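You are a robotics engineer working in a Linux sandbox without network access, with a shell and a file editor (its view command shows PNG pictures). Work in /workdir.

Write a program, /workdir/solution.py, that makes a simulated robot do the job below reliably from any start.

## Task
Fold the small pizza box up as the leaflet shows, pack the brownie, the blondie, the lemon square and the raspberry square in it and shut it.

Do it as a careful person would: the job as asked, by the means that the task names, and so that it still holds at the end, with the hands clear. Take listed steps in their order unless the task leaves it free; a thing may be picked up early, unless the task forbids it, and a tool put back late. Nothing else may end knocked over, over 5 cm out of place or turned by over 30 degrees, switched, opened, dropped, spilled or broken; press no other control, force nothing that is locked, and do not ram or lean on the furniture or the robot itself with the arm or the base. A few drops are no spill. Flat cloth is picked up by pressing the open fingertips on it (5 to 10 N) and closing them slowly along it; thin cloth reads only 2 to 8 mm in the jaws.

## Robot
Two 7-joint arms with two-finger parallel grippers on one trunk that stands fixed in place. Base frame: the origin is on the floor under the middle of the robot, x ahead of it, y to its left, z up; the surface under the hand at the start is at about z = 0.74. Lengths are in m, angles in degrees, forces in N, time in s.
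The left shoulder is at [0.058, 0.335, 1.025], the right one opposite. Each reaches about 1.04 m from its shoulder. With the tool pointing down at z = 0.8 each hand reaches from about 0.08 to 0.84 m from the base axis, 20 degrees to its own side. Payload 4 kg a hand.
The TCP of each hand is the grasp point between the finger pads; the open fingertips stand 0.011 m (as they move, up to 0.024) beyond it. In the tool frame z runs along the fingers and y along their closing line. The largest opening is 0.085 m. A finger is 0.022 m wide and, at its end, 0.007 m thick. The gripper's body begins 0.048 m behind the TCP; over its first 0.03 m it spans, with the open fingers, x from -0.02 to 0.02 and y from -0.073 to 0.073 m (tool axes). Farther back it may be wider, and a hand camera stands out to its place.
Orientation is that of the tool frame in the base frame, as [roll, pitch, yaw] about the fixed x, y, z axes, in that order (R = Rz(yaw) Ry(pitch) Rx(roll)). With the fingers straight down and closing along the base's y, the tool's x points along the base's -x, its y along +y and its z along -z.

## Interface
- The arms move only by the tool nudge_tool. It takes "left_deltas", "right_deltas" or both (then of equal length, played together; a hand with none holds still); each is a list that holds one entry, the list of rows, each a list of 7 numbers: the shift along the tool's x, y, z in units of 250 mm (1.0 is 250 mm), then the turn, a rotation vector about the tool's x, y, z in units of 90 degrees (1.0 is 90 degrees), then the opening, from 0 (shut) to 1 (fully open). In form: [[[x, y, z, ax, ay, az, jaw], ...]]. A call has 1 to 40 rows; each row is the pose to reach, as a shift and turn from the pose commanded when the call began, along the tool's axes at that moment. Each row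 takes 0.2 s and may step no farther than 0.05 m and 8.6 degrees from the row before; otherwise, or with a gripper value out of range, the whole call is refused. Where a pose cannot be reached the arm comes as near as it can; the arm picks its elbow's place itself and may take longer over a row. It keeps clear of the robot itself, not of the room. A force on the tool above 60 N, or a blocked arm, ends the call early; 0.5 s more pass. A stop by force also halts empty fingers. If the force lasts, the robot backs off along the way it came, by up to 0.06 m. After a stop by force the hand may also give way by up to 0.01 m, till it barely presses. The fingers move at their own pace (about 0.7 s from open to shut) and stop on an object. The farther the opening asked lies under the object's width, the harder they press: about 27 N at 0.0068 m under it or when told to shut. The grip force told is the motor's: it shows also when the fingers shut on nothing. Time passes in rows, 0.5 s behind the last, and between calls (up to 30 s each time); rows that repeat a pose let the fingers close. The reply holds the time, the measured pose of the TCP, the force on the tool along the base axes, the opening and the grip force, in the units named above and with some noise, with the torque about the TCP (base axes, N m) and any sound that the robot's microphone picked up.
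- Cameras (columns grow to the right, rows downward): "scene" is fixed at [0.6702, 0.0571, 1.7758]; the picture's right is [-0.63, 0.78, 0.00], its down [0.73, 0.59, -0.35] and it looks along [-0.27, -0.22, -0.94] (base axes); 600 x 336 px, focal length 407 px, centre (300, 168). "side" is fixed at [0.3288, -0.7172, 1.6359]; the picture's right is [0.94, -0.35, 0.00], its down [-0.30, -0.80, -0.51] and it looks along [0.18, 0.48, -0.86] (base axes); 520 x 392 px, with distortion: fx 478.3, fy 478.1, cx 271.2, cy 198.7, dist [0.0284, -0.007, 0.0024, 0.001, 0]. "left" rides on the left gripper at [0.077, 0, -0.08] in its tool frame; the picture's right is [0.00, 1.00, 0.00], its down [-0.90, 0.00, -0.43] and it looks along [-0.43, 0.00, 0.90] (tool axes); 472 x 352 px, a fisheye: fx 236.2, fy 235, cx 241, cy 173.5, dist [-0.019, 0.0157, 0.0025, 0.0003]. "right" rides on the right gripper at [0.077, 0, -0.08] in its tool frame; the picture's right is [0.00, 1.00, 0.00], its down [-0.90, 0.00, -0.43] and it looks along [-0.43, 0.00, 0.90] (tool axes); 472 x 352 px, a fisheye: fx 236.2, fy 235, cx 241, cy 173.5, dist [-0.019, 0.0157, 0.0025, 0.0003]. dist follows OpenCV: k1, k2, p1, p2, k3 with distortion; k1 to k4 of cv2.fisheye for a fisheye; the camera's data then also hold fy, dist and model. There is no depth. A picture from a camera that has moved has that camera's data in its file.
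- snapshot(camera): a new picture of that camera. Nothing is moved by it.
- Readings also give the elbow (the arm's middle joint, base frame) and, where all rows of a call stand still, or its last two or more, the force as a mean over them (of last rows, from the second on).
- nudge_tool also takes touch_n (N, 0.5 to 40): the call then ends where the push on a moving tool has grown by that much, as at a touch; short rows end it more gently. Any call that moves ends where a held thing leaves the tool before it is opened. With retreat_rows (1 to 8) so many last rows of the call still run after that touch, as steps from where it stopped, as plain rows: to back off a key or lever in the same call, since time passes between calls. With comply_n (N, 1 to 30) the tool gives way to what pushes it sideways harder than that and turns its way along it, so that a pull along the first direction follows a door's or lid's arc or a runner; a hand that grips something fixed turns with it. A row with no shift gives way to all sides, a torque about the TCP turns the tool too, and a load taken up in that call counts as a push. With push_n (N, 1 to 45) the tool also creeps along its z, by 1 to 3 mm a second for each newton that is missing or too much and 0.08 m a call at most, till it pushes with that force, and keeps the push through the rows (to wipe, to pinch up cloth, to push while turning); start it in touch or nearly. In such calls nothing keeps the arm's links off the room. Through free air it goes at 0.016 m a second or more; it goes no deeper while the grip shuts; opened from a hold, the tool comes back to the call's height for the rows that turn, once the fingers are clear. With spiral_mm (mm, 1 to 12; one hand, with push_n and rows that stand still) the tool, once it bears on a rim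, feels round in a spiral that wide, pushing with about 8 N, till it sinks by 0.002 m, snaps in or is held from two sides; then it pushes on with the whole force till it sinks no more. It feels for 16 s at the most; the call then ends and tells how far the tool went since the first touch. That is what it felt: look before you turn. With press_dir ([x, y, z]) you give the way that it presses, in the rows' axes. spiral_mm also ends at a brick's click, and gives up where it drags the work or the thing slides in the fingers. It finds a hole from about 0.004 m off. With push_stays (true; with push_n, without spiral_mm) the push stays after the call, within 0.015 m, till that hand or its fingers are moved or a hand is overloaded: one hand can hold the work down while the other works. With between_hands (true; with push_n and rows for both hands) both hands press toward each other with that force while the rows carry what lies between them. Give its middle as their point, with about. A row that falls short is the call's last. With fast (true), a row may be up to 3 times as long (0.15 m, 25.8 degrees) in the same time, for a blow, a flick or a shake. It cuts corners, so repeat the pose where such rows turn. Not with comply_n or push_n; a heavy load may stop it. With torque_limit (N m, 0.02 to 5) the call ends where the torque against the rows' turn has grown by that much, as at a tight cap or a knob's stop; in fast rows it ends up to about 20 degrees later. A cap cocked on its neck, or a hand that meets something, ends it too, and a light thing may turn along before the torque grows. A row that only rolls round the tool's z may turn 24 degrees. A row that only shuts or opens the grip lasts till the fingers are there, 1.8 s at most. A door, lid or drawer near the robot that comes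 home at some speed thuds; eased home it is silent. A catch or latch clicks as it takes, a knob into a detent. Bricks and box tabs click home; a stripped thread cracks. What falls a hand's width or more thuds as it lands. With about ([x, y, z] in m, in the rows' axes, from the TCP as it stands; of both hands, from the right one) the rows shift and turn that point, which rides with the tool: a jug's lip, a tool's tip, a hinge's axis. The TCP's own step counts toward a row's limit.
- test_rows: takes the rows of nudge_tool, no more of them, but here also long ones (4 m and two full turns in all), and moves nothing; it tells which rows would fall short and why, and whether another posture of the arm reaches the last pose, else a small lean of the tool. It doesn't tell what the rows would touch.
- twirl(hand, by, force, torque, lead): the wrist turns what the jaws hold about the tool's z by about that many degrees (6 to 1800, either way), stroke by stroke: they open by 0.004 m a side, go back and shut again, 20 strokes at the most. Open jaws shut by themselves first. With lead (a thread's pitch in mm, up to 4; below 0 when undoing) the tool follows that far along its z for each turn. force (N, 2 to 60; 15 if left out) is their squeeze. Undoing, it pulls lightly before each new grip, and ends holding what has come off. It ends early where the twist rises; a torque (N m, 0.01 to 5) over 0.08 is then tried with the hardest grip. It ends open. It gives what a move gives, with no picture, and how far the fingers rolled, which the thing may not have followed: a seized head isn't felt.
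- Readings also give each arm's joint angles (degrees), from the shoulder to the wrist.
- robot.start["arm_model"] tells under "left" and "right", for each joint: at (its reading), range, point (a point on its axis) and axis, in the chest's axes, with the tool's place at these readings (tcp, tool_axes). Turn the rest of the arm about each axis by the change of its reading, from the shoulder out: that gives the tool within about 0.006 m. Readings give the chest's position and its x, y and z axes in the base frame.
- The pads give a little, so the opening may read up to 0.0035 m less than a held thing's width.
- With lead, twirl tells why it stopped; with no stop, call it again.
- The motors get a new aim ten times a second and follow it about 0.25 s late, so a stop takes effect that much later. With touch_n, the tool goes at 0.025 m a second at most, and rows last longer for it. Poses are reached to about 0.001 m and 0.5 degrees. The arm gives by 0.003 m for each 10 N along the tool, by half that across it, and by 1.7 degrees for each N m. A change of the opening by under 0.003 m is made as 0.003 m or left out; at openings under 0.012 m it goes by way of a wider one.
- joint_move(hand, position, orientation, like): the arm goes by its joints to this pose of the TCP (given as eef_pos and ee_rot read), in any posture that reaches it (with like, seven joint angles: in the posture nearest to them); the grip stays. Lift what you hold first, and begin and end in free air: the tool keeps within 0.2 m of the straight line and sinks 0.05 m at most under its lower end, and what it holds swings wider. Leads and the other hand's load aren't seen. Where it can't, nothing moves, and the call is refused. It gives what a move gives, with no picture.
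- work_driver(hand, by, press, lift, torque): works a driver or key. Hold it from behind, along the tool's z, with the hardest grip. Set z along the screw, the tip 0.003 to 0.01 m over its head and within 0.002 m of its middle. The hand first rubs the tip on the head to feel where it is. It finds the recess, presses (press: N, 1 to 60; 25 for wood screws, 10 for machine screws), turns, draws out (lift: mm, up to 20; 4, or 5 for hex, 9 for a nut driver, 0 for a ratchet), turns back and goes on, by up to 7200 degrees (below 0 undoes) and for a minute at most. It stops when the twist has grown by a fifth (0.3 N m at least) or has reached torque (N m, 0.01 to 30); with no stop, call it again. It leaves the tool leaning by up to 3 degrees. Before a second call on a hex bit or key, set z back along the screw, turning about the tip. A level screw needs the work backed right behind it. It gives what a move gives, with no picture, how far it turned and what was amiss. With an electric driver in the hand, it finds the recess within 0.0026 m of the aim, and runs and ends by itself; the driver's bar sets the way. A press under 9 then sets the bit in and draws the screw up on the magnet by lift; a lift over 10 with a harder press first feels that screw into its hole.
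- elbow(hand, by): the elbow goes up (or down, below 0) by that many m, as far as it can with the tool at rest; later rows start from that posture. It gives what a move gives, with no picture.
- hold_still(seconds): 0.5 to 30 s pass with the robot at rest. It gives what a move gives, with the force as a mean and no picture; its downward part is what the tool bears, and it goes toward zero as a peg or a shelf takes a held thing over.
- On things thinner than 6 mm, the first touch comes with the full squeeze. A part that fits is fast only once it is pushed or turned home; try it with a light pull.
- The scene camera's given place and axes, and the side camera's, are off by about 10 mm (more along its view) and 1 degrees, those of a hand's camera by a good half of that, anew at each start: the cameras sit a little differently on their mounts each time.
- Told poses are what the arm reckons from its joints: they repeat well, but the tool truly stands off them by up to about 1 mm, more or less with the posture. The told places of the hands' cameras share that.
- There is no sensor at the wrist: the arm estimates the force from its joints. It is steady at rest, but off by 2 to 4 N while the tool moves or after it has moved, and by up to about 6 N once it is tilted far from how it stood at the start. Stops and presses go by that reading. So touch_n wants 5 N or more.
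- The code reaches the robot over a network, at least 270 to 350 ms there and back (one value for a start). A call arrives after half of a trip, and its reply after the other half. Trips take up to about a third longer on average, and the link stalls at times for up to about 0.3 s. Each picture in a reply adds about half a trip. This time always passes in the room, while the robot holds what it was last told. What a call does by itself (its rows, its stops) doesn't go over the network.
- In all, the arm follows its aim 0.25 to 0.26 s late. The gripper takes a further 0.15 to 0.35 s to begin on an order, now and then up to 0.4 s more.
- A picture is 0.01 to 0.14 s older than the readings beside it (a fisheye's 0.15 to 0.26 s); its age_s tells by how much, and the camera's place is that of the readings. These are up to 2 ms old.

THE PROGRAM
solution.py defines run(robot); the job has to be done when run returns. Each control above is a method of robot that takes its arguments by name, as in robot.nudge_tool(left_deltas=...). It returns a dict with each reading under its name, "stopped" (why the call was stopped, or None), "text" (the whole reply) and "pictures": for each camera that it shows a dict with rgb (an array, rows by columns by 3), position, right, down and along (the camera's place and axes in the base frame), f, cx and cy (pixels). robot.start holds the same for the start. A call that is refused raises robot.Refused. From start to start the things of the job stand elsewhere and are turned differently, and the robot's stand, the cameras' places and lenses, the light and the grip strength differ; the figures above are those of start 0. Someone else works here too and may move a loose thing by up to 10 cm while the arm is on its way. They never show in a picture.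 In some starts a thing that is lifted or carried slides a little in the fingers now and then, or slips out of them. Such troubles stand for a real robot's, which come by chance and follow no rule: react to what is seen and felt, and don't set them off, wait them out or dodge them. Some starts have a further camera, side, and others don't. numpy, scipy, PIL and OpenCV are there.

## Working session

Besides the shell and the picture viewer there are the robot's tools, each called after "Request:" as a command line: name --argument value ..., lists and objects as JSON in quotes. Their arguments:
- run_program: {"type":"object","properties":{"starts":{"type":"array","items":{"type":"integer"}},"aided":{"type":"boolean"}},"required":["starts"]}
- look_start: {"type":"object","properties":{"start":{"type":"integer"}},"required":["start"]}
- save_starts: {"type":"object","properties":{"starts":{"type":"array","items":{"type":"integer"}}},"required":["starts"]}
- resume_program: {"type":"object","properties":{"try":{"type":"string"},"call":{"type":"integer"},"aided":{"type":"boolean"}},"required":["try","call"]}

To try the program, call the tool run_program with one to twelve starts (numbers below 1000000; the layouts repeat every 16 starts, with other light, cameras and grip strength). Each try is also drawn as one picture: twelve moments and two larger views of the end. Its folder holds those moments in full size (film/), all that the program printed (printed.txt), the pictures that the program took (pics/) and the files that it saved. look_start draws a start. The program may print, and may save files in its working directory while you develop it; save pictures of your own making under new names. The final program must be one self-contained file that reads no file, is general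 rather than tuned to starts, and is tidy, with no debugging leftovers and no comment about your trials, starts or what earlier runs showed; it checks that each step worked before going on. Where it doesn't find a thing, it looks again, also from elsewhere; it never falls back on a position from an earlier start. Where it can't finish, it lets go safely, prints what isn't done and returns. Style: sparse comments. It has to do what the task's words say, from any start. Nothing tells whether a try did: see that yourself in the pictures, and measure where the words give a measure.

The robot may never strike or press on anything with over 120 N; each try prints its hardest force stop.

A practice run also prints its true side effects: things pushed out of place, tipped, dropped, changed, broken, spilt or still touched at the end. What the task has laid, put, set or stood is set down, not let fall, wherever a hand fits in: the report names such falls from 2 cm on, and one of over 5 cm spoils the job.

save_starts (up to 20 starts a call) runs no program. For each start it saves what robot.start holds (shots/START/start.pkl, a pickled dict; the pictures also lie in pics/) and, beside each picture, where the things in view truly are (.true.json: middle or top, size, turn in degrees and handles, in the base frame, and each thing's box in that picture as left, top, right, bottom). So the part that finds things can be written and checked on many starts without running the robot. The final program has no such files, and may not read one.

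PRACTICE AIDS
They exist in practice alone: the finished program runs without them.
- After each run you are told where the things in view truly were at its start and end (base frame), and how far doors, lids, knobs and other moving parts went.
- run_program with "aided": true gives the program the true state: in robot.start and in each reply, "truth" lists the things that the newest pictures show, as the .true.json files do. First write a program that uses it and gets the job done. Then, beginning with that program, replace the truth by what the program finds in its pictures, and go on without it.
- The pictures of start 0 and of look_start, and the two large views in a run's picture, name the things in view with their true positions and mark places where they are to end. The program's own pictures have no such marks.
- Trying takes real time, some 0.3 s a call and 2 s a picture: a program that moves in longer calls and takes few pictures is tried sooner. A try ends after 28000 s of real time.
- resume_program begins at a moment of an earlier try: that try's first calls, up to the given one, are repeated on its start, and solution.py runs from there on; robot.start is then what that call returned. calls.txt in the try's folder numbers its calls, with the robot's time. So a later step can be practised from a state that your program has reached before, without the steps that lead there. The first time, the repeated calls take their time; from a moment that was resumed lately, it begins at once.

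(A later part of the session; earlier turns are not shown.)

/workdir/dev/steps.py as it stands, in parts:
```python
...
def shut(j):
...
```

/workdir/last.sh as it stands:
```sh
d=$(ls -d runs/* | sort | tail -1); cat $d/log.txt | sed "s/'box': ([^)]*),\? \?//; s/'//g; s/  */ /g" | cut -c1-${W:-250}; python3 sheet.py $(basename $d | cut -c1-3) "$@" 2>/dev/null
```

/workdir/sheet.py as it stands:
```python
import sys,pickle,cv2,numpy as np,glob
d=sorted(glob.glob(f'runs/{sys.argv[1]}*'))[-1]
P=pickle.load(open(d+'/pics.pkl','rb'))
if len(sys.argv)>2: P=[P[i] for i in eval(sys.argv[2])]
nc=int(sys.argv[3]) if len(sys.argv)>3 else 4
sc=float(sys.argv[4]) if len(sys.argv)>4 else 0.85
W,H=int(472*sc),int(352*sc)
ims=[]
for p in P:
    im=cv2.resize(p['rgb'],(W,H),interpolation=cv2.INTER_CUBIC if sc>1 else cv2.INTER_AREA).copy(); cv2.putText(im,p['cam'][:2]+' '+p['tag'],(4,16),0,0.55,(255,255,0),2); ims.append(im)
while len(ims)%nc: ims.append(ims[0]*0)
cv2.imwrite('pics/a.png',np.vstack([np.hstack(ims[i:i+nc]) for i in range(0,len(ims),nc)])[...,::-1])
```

```bash
cd /workdir; sh last.sh "[1,2,3,4,5,6]" 3 0.8; grep -o "'box': ([^)]*)" runs/033_start0/log.txt | uniq | tr '\n' ' '
```

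```text
[ 0.432 -0.199 0.74 ] 1.0
[5] hold t=379.8 | l [ 0.4386 -0.4106 0.7677] e[ 3. -3.9 29.1] F[-3.5 11.5 28.7] w0.0 g17.2 
 q [ 44 75 -36 49 20 31 28] [-23 40 3 84 -2 56 -62]
[7] lift t=389.8 | r [ 0.5582 -0.4364 0.7828] e[ 9. -1.9 3. ] F[14.5 -2.5 1.1] w0.0 g21.2 
 {llw: 23.8, rlw: 0.1}
 {llw: 8.7, rlw: 0.1}
[9] up t=395.4 | r [ 0.5293 -0.4403 0.8025] e[ 7.8 -1.8 12. ] F[ 8.1 -1.5 19.8] w0.0 g21.6 
 {bw: -0.1, llw: 78.1, l: 0.1, lf: 0.1, rlw: 0.1}
[11] held t=408.0 | r [ 0.4764 -0.4417 0.7755] e[ 0.3 -0.4 1.3] F[ 0.8 -0.3 4. ] w0.0 g21.7 
 {bw: -0.1, llw: 169.9, l: 0.1, lf: 0.1, rlw: 0.1}
 {bw: -0.1, llw: 101.7, l: 0.1, lf: 0.1, rlw: 0.1}
[14] lift t=422.0 | r [ 0.3114 -0.4377 0.7777] e[-4.4 0.8 -2.1] F[-8.5 -2.4 -3.7] w0.0 g21.3 
 {bw: -0.1, llw: 101.6, lf: 0.1, rlw: 14.5}
 {bw: -0.1, llw: 101.6, lf: 0.1}
[16] up t=427.9 | r [ 0.3527 -0.4407 0.7906] e[ 1.2 -0.2 0.1] F[-2. -1.2 -0.8] w0.0 g21.6 
 {llw: 101.6, lf: 0.1, rlw: 7.8}
[18] held t=441.5 | r [ 0.4044 -0.4398 0.775 ] e[ 0.5 -0.5 0.8] F[-1. -1. 0.6] w0.0 g21.6 
 {llw: 101.6, lf: 0.1, rlw: 7.8}
 {llw: 101.6, lf: 0.1, rlw: 7.8}
[21] lift t=455.9 | r [ 0.4536 -0.5605 0.7844] e[-0.5 -8.9 1.8] F[ -0.1 -11. 1.3] w0.0 g21.2 
 {llw: 101.6, lf: 29.0, rlw: 7.8}
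 {llw: 101.6, lf: 11.4, rlw: 7.8}
[23] up t=461.5 | r [ 0.4523 -0.5273 0.7943] e[-0.3 -1.8 -0.4] F[ 1.9 -4.5 -1.2] w0.0 g21.4 
 {llw: 101.6, lf: 96.4, rlw: 7.8}
[25] held t=474.1 | r [ 0.4515 -0.5159 0.7945] e[-1. -1.5 -0.1] F[ 0.3 -2.7 1.6] w0.0 g21.2 
 {llw: 101.6, lf: 111.8, rlw: 7.8}
 {llw: 101.6, lf: 65.6, rlw: 7.8}
CALL 26
[30] hold t=487.8 | r [ 0.4408 -0.375 0.7681] e[-0.2 -0.7 13.7] F[-7.2 0. 34.2] w0.0 g17.2 
 q [ -5 48 -52 107 18 20 45] [-22 39 -5 115 -21 31 -54]
[32] touch t=491.9 | l [ 0.4419 -0.0849 0.7866] e[0.9 7.2 0.6] F[-3.1 14.8 5. ] w0.0 g16.5 
[33] tray t=496.3 | l [ 0.4403 -0.2964 0.9517] e[-0.7 -0.8 4.6] F[0.5 1.3 3.9] w0.0 g16.6 
 {bw: 89.9, llw: 101.6, rlw: 7.8}
 {bw: 25.0, llw: 101.6, l: -2.0}
 {llw: 101.6, l: -2.0, lf: 65.4, rlw: 7.8}
CALL 41
[(brownie, [0.475, -0.242, 0.755], 0.0)]
[(blondie, [0.404, -0.242, 0.755], 0.0)]
[(lemon square, [0.475, -0.182, 0.755], 0.0)]
[(raspberry square, [0.404, -0.182, 0.755], 0.0)]
CALL 78
[81] up t=594.9 | l [ 0.4405 -0.0889 0.7837] e[0.4 0.4 0.9] F[-1. 2.4 1.5] w0.0 g21.2 | r [ 0.4397 -0.2659 0.9566] e[-0.3 0.2 0.5] F[-1.5 -2.8 0.7] w0.0 g21.4 
 {bw: 90.5, llw: 101.5, l: 18.0, lf: 65.8, rlw: 7.8}
 {bw: 90.5, llw: 101.4, l: 67.7, lf: 65.6}
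[86] clamp t=602.1 | l [ 0.4396 -0.0489 0.8491] e[-0.4 0.5 0.1] F[ 1.4 0.1 -0.9] w0.0 g21.6 | r [ 0.4405 -0.2762 0.8114] e[ 0.5 -0.1 1. ] F[ 0.3 -1.7 2.7] w0.0705 g0.2 
 {bw: 90.5, llw: 101.4, l: 70.9, lf: 65.6}
CALL 89
[90] flap t=607.7 | l [ 0.4405 -0.1225 0.8293] e[0.5 0.9 0.3] F[-1. 4.4 0.1] w0.0 g17.3 | r [ 0.4406 -0.2762 0.8112] e[ 0.6 -0.1 0.8] F[ 0.8 -1.8 2.5] w0.0708 g0.9 
 {bw: 85.9, llw: 101.4, l: 76.8, lf: 119.7, rlw: 7.8}
[93] down 14 t=609.8 | l [ 0.4405 -0.1214 0.8232] e[0.5 1. 0.2] F[ 0.6 2.6 -0.1] w0.0 g16.7 | r [ 0.4402 -0.2751 0.8108] e[ 0.2 -0.2 1.3] F[ 1. -0.8 2.4] w0.0705 g0.2 
 {bw: 86.1, llw: 101.3, l: 78.7, lf: 118.7, rlw: 6.8}
[95] down 11 t=611.8 | l [ 0.4398 -0.1184 0.8206] e[-0.2 1. -0.4] F[-0.6 2.1 1.6] w0.0 g16.5 | r [ 0.4401 -0.274 0.8113] e[ 0.1 -0.2 2.8] F[ 0.1 -3.7 6.9] w0.0696 g2.6 
 {bw: 86.3, llw: 101.2, l: 80.1, lf: 115.8, rlw: 4.9}
[97] down 8 t=613.8 | l [ 0.4405 -0.1136 0.8215] e[0. 0. 0.] F[-0.6 2.5 1.5] w0.0 g17.2 | r [ 0.4398 -0.2736 0.8114] e[0. 0. 0.] F[-0.2 -2.5 3.5] w0.0693 g1.2 STOP
 > stopped in row 1 (right hand): the held thing left the tool; the commanded pose is now the measured one
 {bw: 86.5, llw: 101.0, l: 81.8, lf: 107.4, rlw: 2.8}
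 {bw: 86.6, llw: 101.0, l: 81.6, lf: 91.8, rlw: 2.8}
[101] closed t=617.9 | l [ 0.4392 -0.0796 0.8283] e[-0.8 -0.2 -0.7] F[-0.3 0.2 0.3] w0.0 g21.9 | r [ 0.4406 -0.2688 0.8063] e[0.6 0.3 3.9] F[-1.8 -2.2 10.5] w0.0676 g5.2 
 {bw: 87.7, llw: 99.6, l: 92.3, lf: 87.4}
 {bw: 88.5, llw: 99.6, l: 84.4, lf: 93.0, rlw: -5.5}
 {bw: 88.5, llw: 99.6, l: 84.4, lf: 93.0, rlw: -5.5}
'box': ([0.432, -0.205, 0.742], -180.0, 0) 'box': ([0.431, -0.207, 0.742], 179.0, 0) 'box': ([0.441, -0.207, 0.742], 180.0, 0) 'box': ([0.449, -0.205, 0.742], -179.0, 0) 'box': ([0.448, -0.205, 0.742], -179.0, 0) 'box': ([0.447, -0.203, 0.742], -179.0, 0) 'box': ([0.447, -0.202, 0.742], -179.0, 0) 'box': ([0.44, -0.291, 0.833], 180.0, 90) 'box': ([0.44, -0.208, 0.741], -180.0, 0) 'box': ([0.441, -0.206, 0.741], -180.0, 0) 'box': ([0.441, -0.205, 0.741], 180.0, 0) 'box': ([0.44, -0.206, 0.741], 180.0, 0) 'box': ([0.441, -0.205, 0.741], 180.0, 0) 
```

```bash
cd /workdir; ls; ls runs | tail -5
```

```text
cam.py
dev
hull.py
last.sh
mk.sh
pics
runs
sheet.py
shots
solution.py
start0
t.py
tab.py
029_start0
030_start0
031_start0
032_start0
033_start0
```

```bash
cd /workdir; cat dev/lib.py; echo ------------; cat dev/steps.py
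```

```text
import pickle
import numpy as np
import cv2
from scipy.spatial.transform import Rotation as Ro
np.set_printoptions(suppress=True, precision=4, linewidth=200)
X, Y, Z = np.eye(3)
HANDS = ('left', 'right')

def rot(axis, deg):
    return Ro.from_rotvec(np.asarray(axis, float) * np.radians(deg)).as_matrix()

def reach(w):
    return 0.011 + np.sqrt(0.0575 ** 2 - (w / 2 - 0.0057) ** 2) - 0.044

def down(yaw):
    """tool pointing down, camera side (tool x) at this heading"""
    return rot(Z, yaw) @ np.diag([1., -1., -1.])

LOG = []
def log(*a):
    LOG.append(' '.join(map(str, a)))

class Arm:
    def __init__(s, start, hand):
        m = start['arm_model'][hand]
        s.at, s.range, s.point, s.axis = (np.array(m[k], float) for k in ('at', 'range', 'point', 'axis'))
        s.axis /= np.linalg.norm(s.axis, axis=1)[:, None]
        s.chest = np.array(start['chest position'])
        s.tcp = np.array(m['tcp']); s.R = Ro.from_matrix(np.array(m['tool_axes']).T).as_matrix()
    def fk(s, q):
        R, t, pts, axes = np.eye(3), s.chest.copy(), [], []
        for T, c, a in zip(Ro.from_rotvec(s.axis * np.radians(q - s.at)[:, None]).as_matrix(), s.point, s.axis):
            pts.append(R @ c + t); axes.append(R @ a)
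            t = t + R @ (c - T @ c); R = R @ T
        return R @ s.tcp + t, R @ s.R, np.array(pts), np.array(axes)
    def ik(s, p, R, q, rest=None):
        q = np.array(q, float)
        for i in range(60):
            p0, R0, pts, axes = s.fk(q)
            e = np.r_[p - p0, 0.3 * Ro.from_matrix(R @ R0.T).as_rotvec()]
            J = np.vstack([np.cross(axes, p0 - pts).T, 0.3 * axes.T])
            Ji = J.T @ np.linalg.inv(J @ J.T + 1e-4 * np.eye(6))
            d = Ji @ e
            if rest is not None and i < 40: d += (np.eye(7) - Ji @ J) @ np.radians(rest(q)) * 0.3
            elif np.linalg.norm(e) < 1e-4: break
            q += np.degrees(d / max(1, abs(d).max() / 0.3))
        return q, np.linalg.norm(e)

class Bot:
    def __init__(s, robot):
        s.r = robot; s.last = robot.start; s.cmd = {}; s.n = 0; s.show = HANDS; s.pics = []; s.mute = ()
        for h in HANDS:
            s.cmd[h] = s.meas(h) + (s.last[h + '_grip_width'],)
    def meas(s, h):
        return np.array(s.last[h + '_eef_pos']), Ro.from_euler('xyz', s.last[h + '_ee_rot'], degrees=True).as_matrix()
    def sync(s, h):
        s.cmd[h] = s.meas(h) + (s.cmd[h][2],)
    def force(s, h):
        return np.array(s.last[h + '_wrist_force'])
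    def call(s, name, **kw):
        s.n += 1
        r = getattr(s.r, name)(**kw)
        if 'left_eef_pos' in r: s.last = r
        return r
    def move(s, step=0.04, turn=8, rest=0, **kw):
        paths = {h: kw.pop(h) for h in HANDS if h in kw}
        paths = {h: [p] if isinstance(p, tuple) else p for h, p in paths.items()}
        rows = {h: [] for h in paths}; cur = {h: s.cmd[h] for h in paths}
        for i in range(max(map(len, paths.values()))):
            nxt = {h: p[min(i, len(p) - 1)] for h, p in paths.items()}
            rv = {h: Ro.from_matrix(cur[h][1].T @ nxt[h][1]).as_rotvec() for h in paths}
            n = int(np.ceil(max(max(np.linalg.norm(nxt[h][0] - cur[h][0]) / step, np.degrees(np.linalg.norm(rv[h])) / turn, 1e-3) for h in paths)))
            for h in paths:
                for k in range(1, n + 1):
                    rows[h].append((cur[h][0] + (nxt[h][0] - cur[h][0]) * k / n, cur[h][1] @ Ro.from_rotvec(rv[h] * k / n).as_matrix(), nxt[h][2]))
            cur = nxt
        for h in rows: rows[h] += [rows[h][-1]] * rest
        total = len(next(iter(rows.values())))
        i = 0
        while i < total:
            j = i + 1
            while j < min(total, i + 40) and all(Ro.from_matrix(s.cmd[h][1].T @ rows[h][j][1]).magnitude() < 2.9 for h in rows): j += 1
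            args = {}
            for h in rows:
                p0, R0, _ = s.cmd[h]
                args[h + '_deltas'] = [[[float(v) for v in np.r_[R0.T @ (p - p0) / 0.25, Ro.from_matrix(R0.T @ R).as_rotvec(degrees=True) / 90, np.clip(w / 0.085, 0, 1)]] for p, R, w in rows[h][i:j]]]
            r = s.call('nudge_tool', **args, **kw)
            for h in rows:
                s.cmd[h] = rows[h][j - 1]
                short = [l for l in r['text'].split('\n') if 'short' in l or 'out of reach' in l]
                if short: log('   !!', s.n, short[0][:200])
                if r['stopped'] or 'push_n' in kw or short: s.sync(h)
            if r['stopped']: break
            i = j
        return r
    def shift(s, h, d, w=None, **kw):
        p, R, w0 = s.cmd[h]
        return s.move(**{h: (p + np.asarray(d, float), R, w0 if w is None else w)}, **kw)
    def snap(s, c, tag=''):
        r = s.call('snapshot', camera=c); p = dict(r['pictures'][c]); p['tag'] = tag; p['cam'] = c; p['truth'] = r.get('truth')
        s.pics.append(p); s.truth = r.get('truth'); return p
    def say(s, tag, extra=False):
        L = s.last
        log(f"[{s.n}] {tag} t={L['time']}", *[f"| {h[0]} {np.array(L[h+'_eef_pos'])} e{np.round((s.meas(h)[0]-s.cmd[h][0])*1000,1)} F{np.array(L[h+'_wrist_force'])} w{L[h+'_grip_width']} g{L[h+'_gripper_force']}" for h in s.show], 'STOP' if L['stopped'] else '')
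        std = ('time', 'left_', 'right_', 'chest', 'left joints', 'right joints', 'truth')
        for l in L['text'].split('\n'):
            if not l.startswith(std) and 'as much as was asked' not in l: log('      >', l[:300])
    def angles(s, t=None):
        t = t or s.last.get('truth')
        t = t['things'] if isinstance(t, dict) else t
        log('      ', {''.join(w[0] for w in d['name'][16:].split()) or 'box': d.get('now', (d.get('centre'), d.get('yaw'), d.get('tilt'))) for d in sorted(t, key=lambda d: d['name']) if not any(k in d['name'] for k in s.mute) and d['name'].startswith('small') and 'inside' not in d['name'] and d.get('now', 1) != 0})

def tip(p, R, w, off=(0, 0)):
    """pose with the point `off` (tool x, y) of the fingertips' end plane at p"""
    return (np.asarray(p, float) - R @ np.array([off[0], off[1], reach(w)]), R, w)

def run(robot):
    b = Bot(robot)
    try:
        main(b)
    finally:
        open('log.txt', 'w').write('\n'.join(LOG) + '\n')
        pickle.dump(b.pics, open('pics.pkl', 'wb'))

def tr(b, name=''):
    for d in b.last['truth']:
        if d['name'] == ('small pizza box ' + name).strip(): return d

def boxframe(b):
    d = tr(b); return np.r_[d['centre'][:2], 0.74], rot(Z, d['yaw'])


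def aim(heading, lx=0., ly=0.):
    a = np.hypot(lx, ly)
    return (rot(np.array([-ly, lx, 0]) / a, a) if a else np.eye(3)) @ down(heading)

def frame(b):
    d = tr(b); return np.r_[d['centre'][:2], 0.74], rot(Z, d['yaw'] + 180)

def joints(b):
    log('      q', *[np.round(b.last[h + '_joint angles']).astype(int) for h in HANDS])

def home(b):
    for h, s in zip(HANDS, (1, -1)):
        p = np.array([0.42, 0.25 * s, 1.0])
        q, e = Arm(b.r.start, h).ik(p, down(45 * s), [0, 20, -25, 90, 0, 70, 0], rest=lambda q: np.array([0, 0, -25 - q[2], 0, 0, 0, 0]))
        r = b.call('joint_move', hand=h, position=list(p), orientation=[180, 0, 45 * s], like=list(q)); b.sync(h)
        log(np.round(q)); joints(b)
------------

cosd = lambda a: np.cos(np.radians(a))
sind = lambda a: np.sin(np.radians(a))
SIDE, EAR, WALL, RISE = 0.0864, 0.088, 0.0915, 0.051
OTHER = {'left': 'right', 'right': 'left'}
SIGN = {'left': 1, 'right': -1}
NAMES = {'far': 'left side', 'near': 'right side'}

class Job:
    def __init__(s, b):
        s.b = b; s.table = 0.74; s.locate()
    def locate(s):
        t = tr(s.b)
        if t: s.c, s.B = frame(s.b); s.yaw = np.degrees(np.arctan2(s.B[1, 0], s.B[0, 0]))
    def pose(s, p, heading, lean=(0, 0), w=0.0, off=(0, 0)):
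        return tip(s.c + s.B @ np.asarray(p, float), s.B @ aim(heading, *lean), w, off)
    def where(s, h, off=(0, 0)):
        p, R = s.b.meas(h)
        return s.B.T @ (p + R @ np.array([*off, reach(s.b.cmd[h][2])]) - s.c)
    def lag(s, h):
        return s.B.T @ (s.b.meas(h)[0] - s.b.cmd[h][0])
    def travel(s, h, goal, z=0.11):
        p, R, w = s.b.cmd[h]; q, S, v = goal
        top = s.table + z + 0.024
        path = [(np.r_[p[:2], max(p[2], top)], R, w)]
        h0, h1 = (unwrap(h, M) for M in (R, S))
        a, e = path[0][0], np.r_[q[:2], max(q[2], top)]
        if abs(h1 - h0) > 150: path.append(((a + e) / 2, down((h0 + h1) / 2), v))
        s.b.move(**{h: path + [(e, S, v), goal]}); s.b.sync(h)
    def park(s, h):
        s.travel(h, tip([0.4, -0.2 + 0.3 * SIGN[h], s.table + 0.2], down(45 * SIGN[h]), 0.0))
    def hold(s, h, x, y, heading, lean, depth=0.018):
        s.travel(h, s.pose((x, y, 0.02), heading, lean))
        s.b.move(**{h: s.pose((x, y, 0.005 - depth), heading, lean)}, step=0.005); s.b.show = (h,); s.b.say('hold'); joints(s.b)
        s.locate()
    def slide(s, goal, gyaw):
        b = s.b
        for i in range(4):
            s.locate()
            if np.linalg.norm(s.c[:2] - goal) < 0.012 and abs(s.yaw - gyaw) < 4: return
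            g = np.array([0, -0.117, 0]); w = 0.08; turn = (gyaw - s.yaw) * 1.3
            a = s.c + s.B @ g; e = np.r_[goal, s.table] + rot(Z, gyaw) @ g
            s.travel('right', tip(a + Z * 0.015, down(s.yaw - 90), w), 0.05)
            b.move(right=tip(a - Z * 0.004, down(s.yaw - 90), w), step=0.005)
            loops = int(abs(turn) / 16 + 0.8); path = []
            for t in np.linspace(0, 1, 12 * loops + 2)[1:]:
                ph = 2 * np.pi * loops * t
                path.append(tip(a + (e - a) * t + [0.015 * (np.cos(ph) - 1), 0.015 * np.sin(ph), -0.004], down(s.yaw - 90 + turn * t), w))
            b.move(right=path, step=0.012)
            b.shift('right', Z * 0.03); b.angles()
    def fold(s, h, hinge, out, length, heading, over, wait=9, lean=(0, 0), name=None):
        b = s.b; b.show = (h,)
        H, n = np.r_[hinge, 0.0], np.r_[out, 0.0]
        at = lambda r, z: s.pose(H + n * (r + 0.007) + Z * z, heading, lean)
        arc = lambda a, r: at(r * cosd(a), r * sind(a))
        s.travel(h, at(length + 0.005, 0.015))
        for pre in (0.016, 0.02, 0.024):
            r = length - pre
            b.move(**{h: [at(length + 0.005, -0.007), at(r, -0.007)] + [at((r + 0.002) * cosd(a), (length - 0.004) * sind(a) - 0.002) for a in (8, 16, 24, 32)]}, step=0.004, rest=12)
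            held = s.lag(h) @ n > 0.004; b.say('lift'); b.angles()
            b.move(**{h: [at(length + 0.007, length * 0.4), at(length + 0.007, 0.003)]}, step=0.012); b.angles()
            if held: break
        r = length - 0.012; s.locate()
        path = [at(length + 0.004, -0.002), at(r, -0.002)] + [arc(a, r) for a in range(10, 91, 10)]
        b.move(**{h: path}, step=0.006); b.say('up'); b.angles()
        s.locate()
        def press(a):
            q = r + 0.014 * np.clip((a - 125) / 40, 0, 1) * (length < 0.045)
            return at(q * cosd(a) + 0.0015 * sind(a), 0.0015 + min(q, length) * sind(a) - 0.0015 * cosd(a))
        b.move(**{h: [press(a) for a in np.linspace(95, over, 10)]}, step=0.008); b.call('hold_still', seconds=wait); b.say('held'); b.angles()
        b.move(**{h: [press(a) for a in np.linspace(over, 75, 7)] + [at(r * 0.4, 0.07)]}, step=0.015); b.angles()
    def fold2(s, h, hinge, out, length, heading, over, wait=9, lean=(0, 0)):
        b = s.b; b.show = (h,)
        H, n = np.r_[hinge, 0.0], np.r_[out, 0.0]
        at = lambda r, z: s.pose(H + n * (r + 0.007) + Z * z, heading, lean)
        r = length - 0.012
        s.travel(h, at(0.015, 0.028), 0.08)
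        def press(a):
            q = r + 0.014 * np.clip((a - 125) / 40, 0, 1)
            return at(q * cosd(a) + 0.0015 * sind(a), 0.0015 + min(q, length) * sind(a) - 0.0015 * cosd(a))
        b.move(**{h: [press(a) for a in np.linspace(95, over, 10)]}, step=0.008); b.call('hold_still', seconds=wait); b.say('held'); b.angles()
        b.move(**{h: [press(a) for a in np.linspace(over, 75, 7)] + [at(r * 0.4, 0.07)]}, step=0.015); b.angles()
    def ear(s, h, sx, sy, heading, over=152, lean=(0, 0), side=90):
        b = s.b; b.show = (h,); z = 0.022; r = 0.036
        H = np.array([sx * (SIDE + 0.035 / np.tan(np.radians(side))), sy * EAR, z])
        def at(a):
            d, t = np.array([-sx * sind(a), sy * cosd(a), 0]), np.array([-sx * cosd(a), -sy * sind(a), 0])
            return s.pose(H + r * d - t * (0.0015 + 0.01 * abs(t[0]) + 0.011 * abs(t[1])), heading, lean)
        s.travel(h, at(-75), 0.08)
        b.move(**{h: [at(a) for a in np.linspace(-60, 90, 11)]}, step=0.012); b.say('ear 90'); b.angles()
        b.move(**{h: [at(a) for a in np.linspace(100, over, 6)]}, step=0.012)
        b.call('hold_still', seconds=9); b.say('ear held'); b.angles()
        b.move(**{h: [at(a) for a in np.linspace(over, 70, 6)]}, step=0.015); b.shift(h, Z * 0.06); b.angles()

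def unwrap(h, R):
    a = np.degrees(np.arctan2(R[1, 0], R[0, 0]))
    mid = -50 if h == 'left' else 20
    return (a - mid + 180) % 360 - 180 + mid

def sides(j):
    j.hold('right', 0.04, 0, -30, (12, -24), 0.014)
    j.fold('left', (-SIDE, 0), (-1, 0), 0.05, 90, 174)
    j.park('left'); j.park('right')
    j.hold('left', -0.035, 0, -180, (-4, 24))
    j.fold('right', (SIDE, 0), (1, 0), 0.05, -90, 174)

def ears(j):
    j.ear('right', 1, -1, -90)
    j.ear('right', -1, -1, -90, lean=(6, 0))
    j.park('right'); j.park('left')
    j.hold('right', 0, -0.048, 0, (0, -25), 0.016)
    j.ear('left', -1, 1, 90)
    j.ear('left', 1, 1, 90)

def square(j):
    for sx in (1, -1):
        at = lambda d: j.pose((sx * (SIDE + 0.0085 + d), 0.05, 0.036), 90)
        j.travel('left', at(0.018), 0.07)
        j.b.move(left=[at(-0.006), at(0.01)], step=0.004); j.b.angles()

def chain(a, c, s):
    """point (y, z) on the outer face of the inner wall, s from its crease; a: front wall, c: both top creases"""
    e = lambda t: np.array([cosd(t), sind(t)])
    return np.array([WALL, 0.0015]) + RISE * e(a) + 0.0069 * e(a + c / 2) + s * e(a + c) + 0.0015 * e(a + c - 90)

def front(j):
    b = j.b; h = 'left'
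    b.show = (h,)
    at = lambda y, z: j.pose((0, y + 0.007, z), 0)
    edge, top = 0.197, 0.146
    j.travel(h, at(edge + 0.005, 0.015))
    path = [at(edge + 0.005, -0.006), at(edge - 0.011, -0.006)] + [at(top + (0.039 + a * 5e-5) * cosd(a), 0.046 * sind(a) - 0.002) for a in range(8, 57, 8)]
    b.move(left=path, step=0.004, rest=15); b.say('lift'); b.angles()
    b.move(left=[at(edge - 0.005, 0.03), at(edge + 0.006, 0.015), at(edge + 0.005, 0.002)], step=0.012); b.angles()
    log('CALL', b.n)
    for a, c, s, pre in [(0, 16, .037, .001), (6, 28, .037, .004), (15, 42, .036, .004), (35, 52, .036, .004), (60, 55, .036, .003), (90, 55, .036, .002), (93, 80, .036, 0), (93, 100, .036, 0), (93, 115, .036, 0), (93, 130, .036, 0)]:
        y, z = chain(a, c, s)
        b.move(left=at(y - pre, z), step=0.006); b.say(f'curl {a} {c}'); b.angles()
        if b.force(h)[2] > 20: break
    b.call('hold_still', seconds=8); b.angles(); b.snap('left', 'curl'); b.snap('right', 'curl')
    b.move(left=[at(*chain(a, c, 0.036)) for a, c in [(90, 100), (80, 75), (55, 60)]] + [at(0.15, 0.1)], step=0.012); b.angles(); b.snap('right', 'free')
    log('CALL', b.n)

def pinch(j):
    b = j.b; b.show = ('left',)
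    def jaws(o, i):
        o, i = np.array(o), np.array(i); d = i - o
        return j.pose((0, *(o + i) / 2), 0, (0, np.degrees(np.arctan2(d[1], -d[0]))), np.linalg.norm(d))
    def wide(a):
        o = np.array([WALL + 0.04 * cosd(a) + 0.0015 * sind(a), 0.0015 + 0.04 * sind(a) - 0.0015 * cosd(a)])
        return jaws(o, o + 0.084 * np.array([-cosd(50), sind(50)]))
    p, R, w = wide(35)
    b.move(left=[(p + j.B @ [0, 0.03, 0.06], R, w), (p + j.B @ [0, 0.025, 0.015], R, w), (p, R, w)]); b.sync('left'); joints(b)
    b.move(left=[wide(a) for a in (45, 60, 75, 93)], step=0.008); b.say('upright'); b.angles(); b.snap('right', 'upright')
    for c, zo in [(50, .04), (75, .04), (100, .037), (120, .03), (140, .022), (155, .017), (168, .015), (180, .014)]:
        b.move(left=jaws((WALL - 0.0005, zo), chain(92, c, 0.037)), step=0.004, turn=3, rest=2); b.say(f'pinch {c}'); b.angles()
    b.move(left=j.pose((0, 0.088, 0.012), 0, w=0.0), rest=4); b.say('shut'); b.angles()
    b.call('hold_still', seconds=5); b.say('wait'); b.angles()
    b.snap('right', 'pinched'); log('CALL', b.n)
    b.move(left=j.pose((0, 0.088, 0.014), 0, w=0.03), rest=4); b.say('open'); b.angles()
    b.shift('left', Z * 0.1); b.angles(); b.snap('left', 'done')
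    log('CALL', b.n)

def see(b, cams=('side', 'left')):
    t = {}
    for c in cams:
        for d in b.call('snapshot', camera=c)['truth']: t[d['name']] = d
    b.angles(list(t.values()))

CAKES = ('brownie', 'blondie', 'lemon square', 'raspberry square')
def pack(j):
    b = j.b; b.show = ('left',)
    for name, (x, y) in zip(CAKES, [(0.036, -0.034), (-0.036, -0.034), (0.036, 0.026), (-0.036, 0.026)]):
        t = {d['name']: d for d in b.call('snapshot', camera='scene')['truth'] + b.call('snapshot', camera='side')['truth']}
        c = np.array(t[name]['centre']); yaw = (t[name]['yaw'] + 45) % 90 - 45 - 90
        g = lambda z, w: tip(np.r_[c[:2], c[2] + z], down(yaw), w)
        j.travel('left', g(-0.004, 0.066), 0.09)
        for w in (0.054, 0.051):
            b.move(left=g(-0.004, w), rest=3); pass
        j.locate()
        p, R, _ = j.pose((x, y, 0.003 + 0.008), -90, w=w)
        j.travel('left', (p + Z * 0.01, R, w), 0.09)
        b.move(left=(p, R, w), step=0.004, rest=1)
        b.move(left=(p, R, w + 0.007), rest=3); b.shift('left', Z * 0.08)
        log([(d['name'], d['centre'], d['yaw']) for d in b.last['truth'] if d['name'] == name])
    b.snap('left', 'packed')



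def lid(j):
    j.hold('left', 0, -0.222, -90, (0, 36), 0.026)
    j.fold('right', (0.0825, -0.226), (1, 0), 0.0395, -90, 168, lean=(0, -18)); j.locate()
    j.fold('right', (-0.0825, -0.226), (-1, 0), 0.0395, -90, 168, lean=(0, -18)); j.locate()
    j.fold('right', (0, -0.3155), (0, -1), 0.0425, 0, 112)

def back(j):
    b = j.b
    b.shift('left', Z * 0.045); b.sync('left'); j.locate()
    j.travel('left', j.pose((0, 0.14, 0.1), -90, (0, 35)))
    j.hold('right', 0, -0.168, -90, (0, -15), 0.014); b.show = ('left',)
    lean = 35
    def at(a, pre):
        n, t, u = np.array([cosd(a), sind(a)]), np.array([-sind(a), cosd(a)]), np.array([-cosd(lean), sind(lean)])
        along = 0.031 - 0.011 * (u @ t) if u @ n < 0 else 0.009 + 0.011 * (u @ t)
        y, z = np.array([-WALL, 0.0015]) + n * (0.1845 - pre + 0.011 * abs(u @ n)) + t * along
        return j.pose((0, y, z), -90, (0, lean))
    j.travel('left', at(0, -0.015), 0.09)
    b.move(left=at(0, 0.008), step=0.005); b.say('touch')
    b.move(left=[at(x, 0.008 - 0.003 * x / 90) for x in range(5, 91, 5)], step=0.02); b.say(f'tray'); b.angles()
    b.call('hold_still', seconds=9)
    L = [at(a, 0.005) for a in range(80, -1, -10)] + [at(0, 0), at(0, -0.01)]
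    Rr = [b.cmd['right']] * 6 + [j.pose((0, -WALL - 0.0765 * cosd(a), 0.0765 * sind(a) + 0.005), -90, (0, a * 0.4 - 15)) for a in range(0, 71, 14)]
    b.move(left=L, right=Rr, step=0.048); see(b)
    b.shift('right', Z * 0.15); j.travel('right', j.pose((0, -0.37, 0.15), 0, (0, -20)), 0.2); see(b); j.locate()

def shut(j):
    b = j.b; b.show = HANDS; j.locate()
    crease = lambda a: np.array([-WALL - RISE * cosd(a), 0.0015 + RISE * sind(a)])
    on = lambda a, e, s: crease(a) + s * np.array([-cosd(e), sind(e)]) + 0.0015 * np.array([-sind(e), -cosd(e)])
    at = lambda y, z, lean=-30, w=0.0: j.pose((0, y, z), 0, (0, lean), w, off=(0, -w / 2 - 0.007))
    push = lambda y, z: j.pose((0, y, z), -90, (0, 20), off=(0.011, 0))
    j.travel('left', j.pose((0, 0.096, 0.03), -90, (0, 35), off=(0.011, 0)), 0.1)
    j.travel('right', at(-0.36, 0.03), 0.15)
    b.move(right=[at(-0.295, 0.025)] + [at(*on(a, a, 0.16)) for a in (15, 30, 45, 60, 75, 90)] + [at(*on(90, 110, 0.155))], step=0.025); b.say('up'); see(b, ('left',))
    b.move(left=push(0.14, 0.09))
    b.move(right=[at(*on(90, e, s), -30, w) for e, s, w in [(120, .13, .02), (130, .11, .05), (140, .09, .082), (150, .075, .082), (160, .072, .082)]], step=0.015); see(b, ('left',))
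    def clamp(phi, gap=-0.001):
        y, z = on(90, 180 - phi, 0.072)
        return at(y, z, -phi - 10, (y + 0.093 + gap) / cosd(phi + 10) - 0.007)
    b.move(right=clamp(17), step=0.005, rest=3); b.say('clamp'); see(b, ('left',)); b.snap('side'); b.snap('left'); log('CALL', b.n)
    b.move(left=[push(0.112, 0.088), push(0.097, 0.082), push(0.085, 0.074), push(0.066, 0.07)], step=0.005); b.say('flap'); see(b, ('left',)); b.snap('left')
    for phi, y, z in [(14, 0.067, 0.064), (11, 0.07, 0.062), (8, 0.074, 0.062)]:
        b.move(left=push(y, z), right=clamp(phi), step=0.004); b.say(f'down {phi}'); see(b, ('left',))
    b.move(left=push(0.11, 0.07), step=0.01); see(b, ('left',))
    b.move(right=[clamp(a) for a in (4, 0, -4)], step=0.004); b.say('closed'); see(b, ('left',))
    b.call('hold_still', seconds=10)
    b.move(right=[clamp(0, 0.008), clamp(12, 0.008)], step=0.004, rest=2); b.shift('right', Z * 0.1); see(b)
    b.call('hold_still', seconds=20); see(b); b.snap('side'); b.snap('left')
```

```bash
cd /workdir
cat cam.py; cat last.sh; cat sheet.py; cat dev/e16.py; cat dev/e22.py; ls runs/033_start0 runs/002_start0; ls shots/0/pics
```

```text
import numpy as np, cv2
def project(c,P):
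    P=np.asarray(P,float); d=P-np.asarray(c['position'])
    x=d@np.asarray(c['right']); y=d@np.asarray(c['down']); z=d@np.asarray(c['along'])
    fy=c.get('fy',c['f'])
    if c.get('model')=='fisheye':
        r=np.hypot(x,y); t=np.arctan2(r,z); k=c['dist']; t2=t*t
        s=t*(1+t2*(k[0]+t2*(k[1]+t2*(k[2]+t2*k[3]))))/np.maximum(r,1e-9)
        u,v=x*s,y*s
    else:
        u,v=x/z,y/z
        if 'dist' in c:
            k1,k2,p1,p2,k3=c['dist']; r2=u*u+v*v; s=1+r2*(k1+r2*(k2+r2*k3))
            u,v=u*s+2*p1*u*v+p2*(r2+2*u*u), v*s+p1*(r2+2*v*v)+2*p2*u*v
    return np.stack([c['cx']+c['f']*u,c['cy']+fy*v],-1)
def rect(c,o,ex,ey,xr,yr,res):
    xs=np.arange(xr[0],xr[1],res); ys=np.arange(yr[1],yr[0],-res)
    X,Y=np.meshgrid(xs,ys)
    uv=project(c,np.asarray(o)+X[...,None]*ex+Y[...,None]*ey).astype(np.float32)
    return cv2.remap(c['rgb'],uv[...,0]-0.5,uv[...,1]-0.5,cv2.INTER_CUBIC)
d=$(ls -d runs/* | sort | tail -1); cat $d/log.txt | sed "s/'box': ([^)]*),\? \?//; s/'//g; s/  */ /g" | cut -c1-${W:-250}; python3 sheet.py $(basename $d | cut -c1-3) "$@" 2>/dev/null
import sys,pickle,cv2,numpy as np,glob
d=sorted(glob.glob(f'runs/{sys.argv[1]}*'))[-1]
P=pickle.load(open(d+'/pics.pkl','rb'))
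if len(sys.argv)>2: P=[P[i] for i in eval(sys.argv[2])]
nc=int(sys.argv[3]) if len(sys.argv)>3 else 4
sc=float(sys.argv[4]) if len(sys.argv)>4 else 0.85
W,H=int(472*sc),int(352*sc)
ims=[]
for p in P:
    im=cv2.resize(p['rgb'],(W,H),interpolation=cv2.INTER_CUBIC if sc>1 else cv2.INTER_AREA).copy(); cv2.putText(im,p['cam'][:2]+' '+p['tag'],(4,16),0,0.55,(255,255,0),2); ims.append(im)
while len(ims)%nc: ims.append(ims[0]*0)
cv2.imwrite('pics/a.png',np.vstack([np.hstack(ims[i:i+nc]) for i in range(0,len(ims),nc)])[...,::-1])
def main(b):
    j = Job(b); b.mute = ('back', 'side', 'ear')
    b.cmd['left'] = b.cmd['left'][:2] + (0.0,); b.cmd['right'] = b.cmd['right'][:2] + (0.0,)
    b.snap('side'); j.locate(); log(j.c, j.yaw)
    at = lambda z, y=0.087: j.pose((-0.06, y, z), -90, (-2, 0), off=(0, 0))
    b.shift('left', Z * 0, w=0.012, rest=4); b.say(f'loosen'); b.angles()
    b.move(right=at(0.075)); b.sync('right'); b.say('over'); joints(b)
    for z in (0.052, 0.047, 0.042, 0.038):
        b.move(right=at(z), step=0.004, rest=2); b.say(f'press {z}'); b.angles()
    for w in (0.009, 0, 0.010, 0, 0.01, 0):
        b.shift('left', Z * 0, w=w, rest=4); b.say(f'jaw {w}'); b.angles()
    b.snap('left', 'pressed'); b.snap('right', 'pressed')
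    b.move(right=at(0.08), step=0.01); b.say('unpress'); b.angles()
    b.shift('left', Z * 0, w=0.04, rest=4); b.say('open'); b.angles()
    b.snap('right', 'end')
def main(b):
    j = Job(b); b.mute = ('front', 'side', 'ear', 'inner', 'top')
    b.cmd['right'] = b.cmd['right'][:2] + (0.0,)
    b.snap('side'); j.locate(); log(j.c, j.yaw)
    j.travel('right', j.pose((0.1, -0.36, 0.1), -90)); b.shift('left', Z * 0.08)
    lid(j); log('CALL', b.n); back(j); log('CALL', b.n); pack(j); log('CALL', b.n); shut(j)
runs/002_start0:
calls.txt
film
film.png
pics
pics.pkl
printed.txt
solution.py

runs/033_start0:
calls.txt
film
film.png
log.txt
pics
pics.pkl
printed.txt
solution.py
000_left.json
000_left.png
000_left.true.json
000_right.json
000_right.png
000_right.true.json
000_scene.json
000_scene.png
000_scene.true.json
000_side.json
000_side.png
000_side.true.json
```

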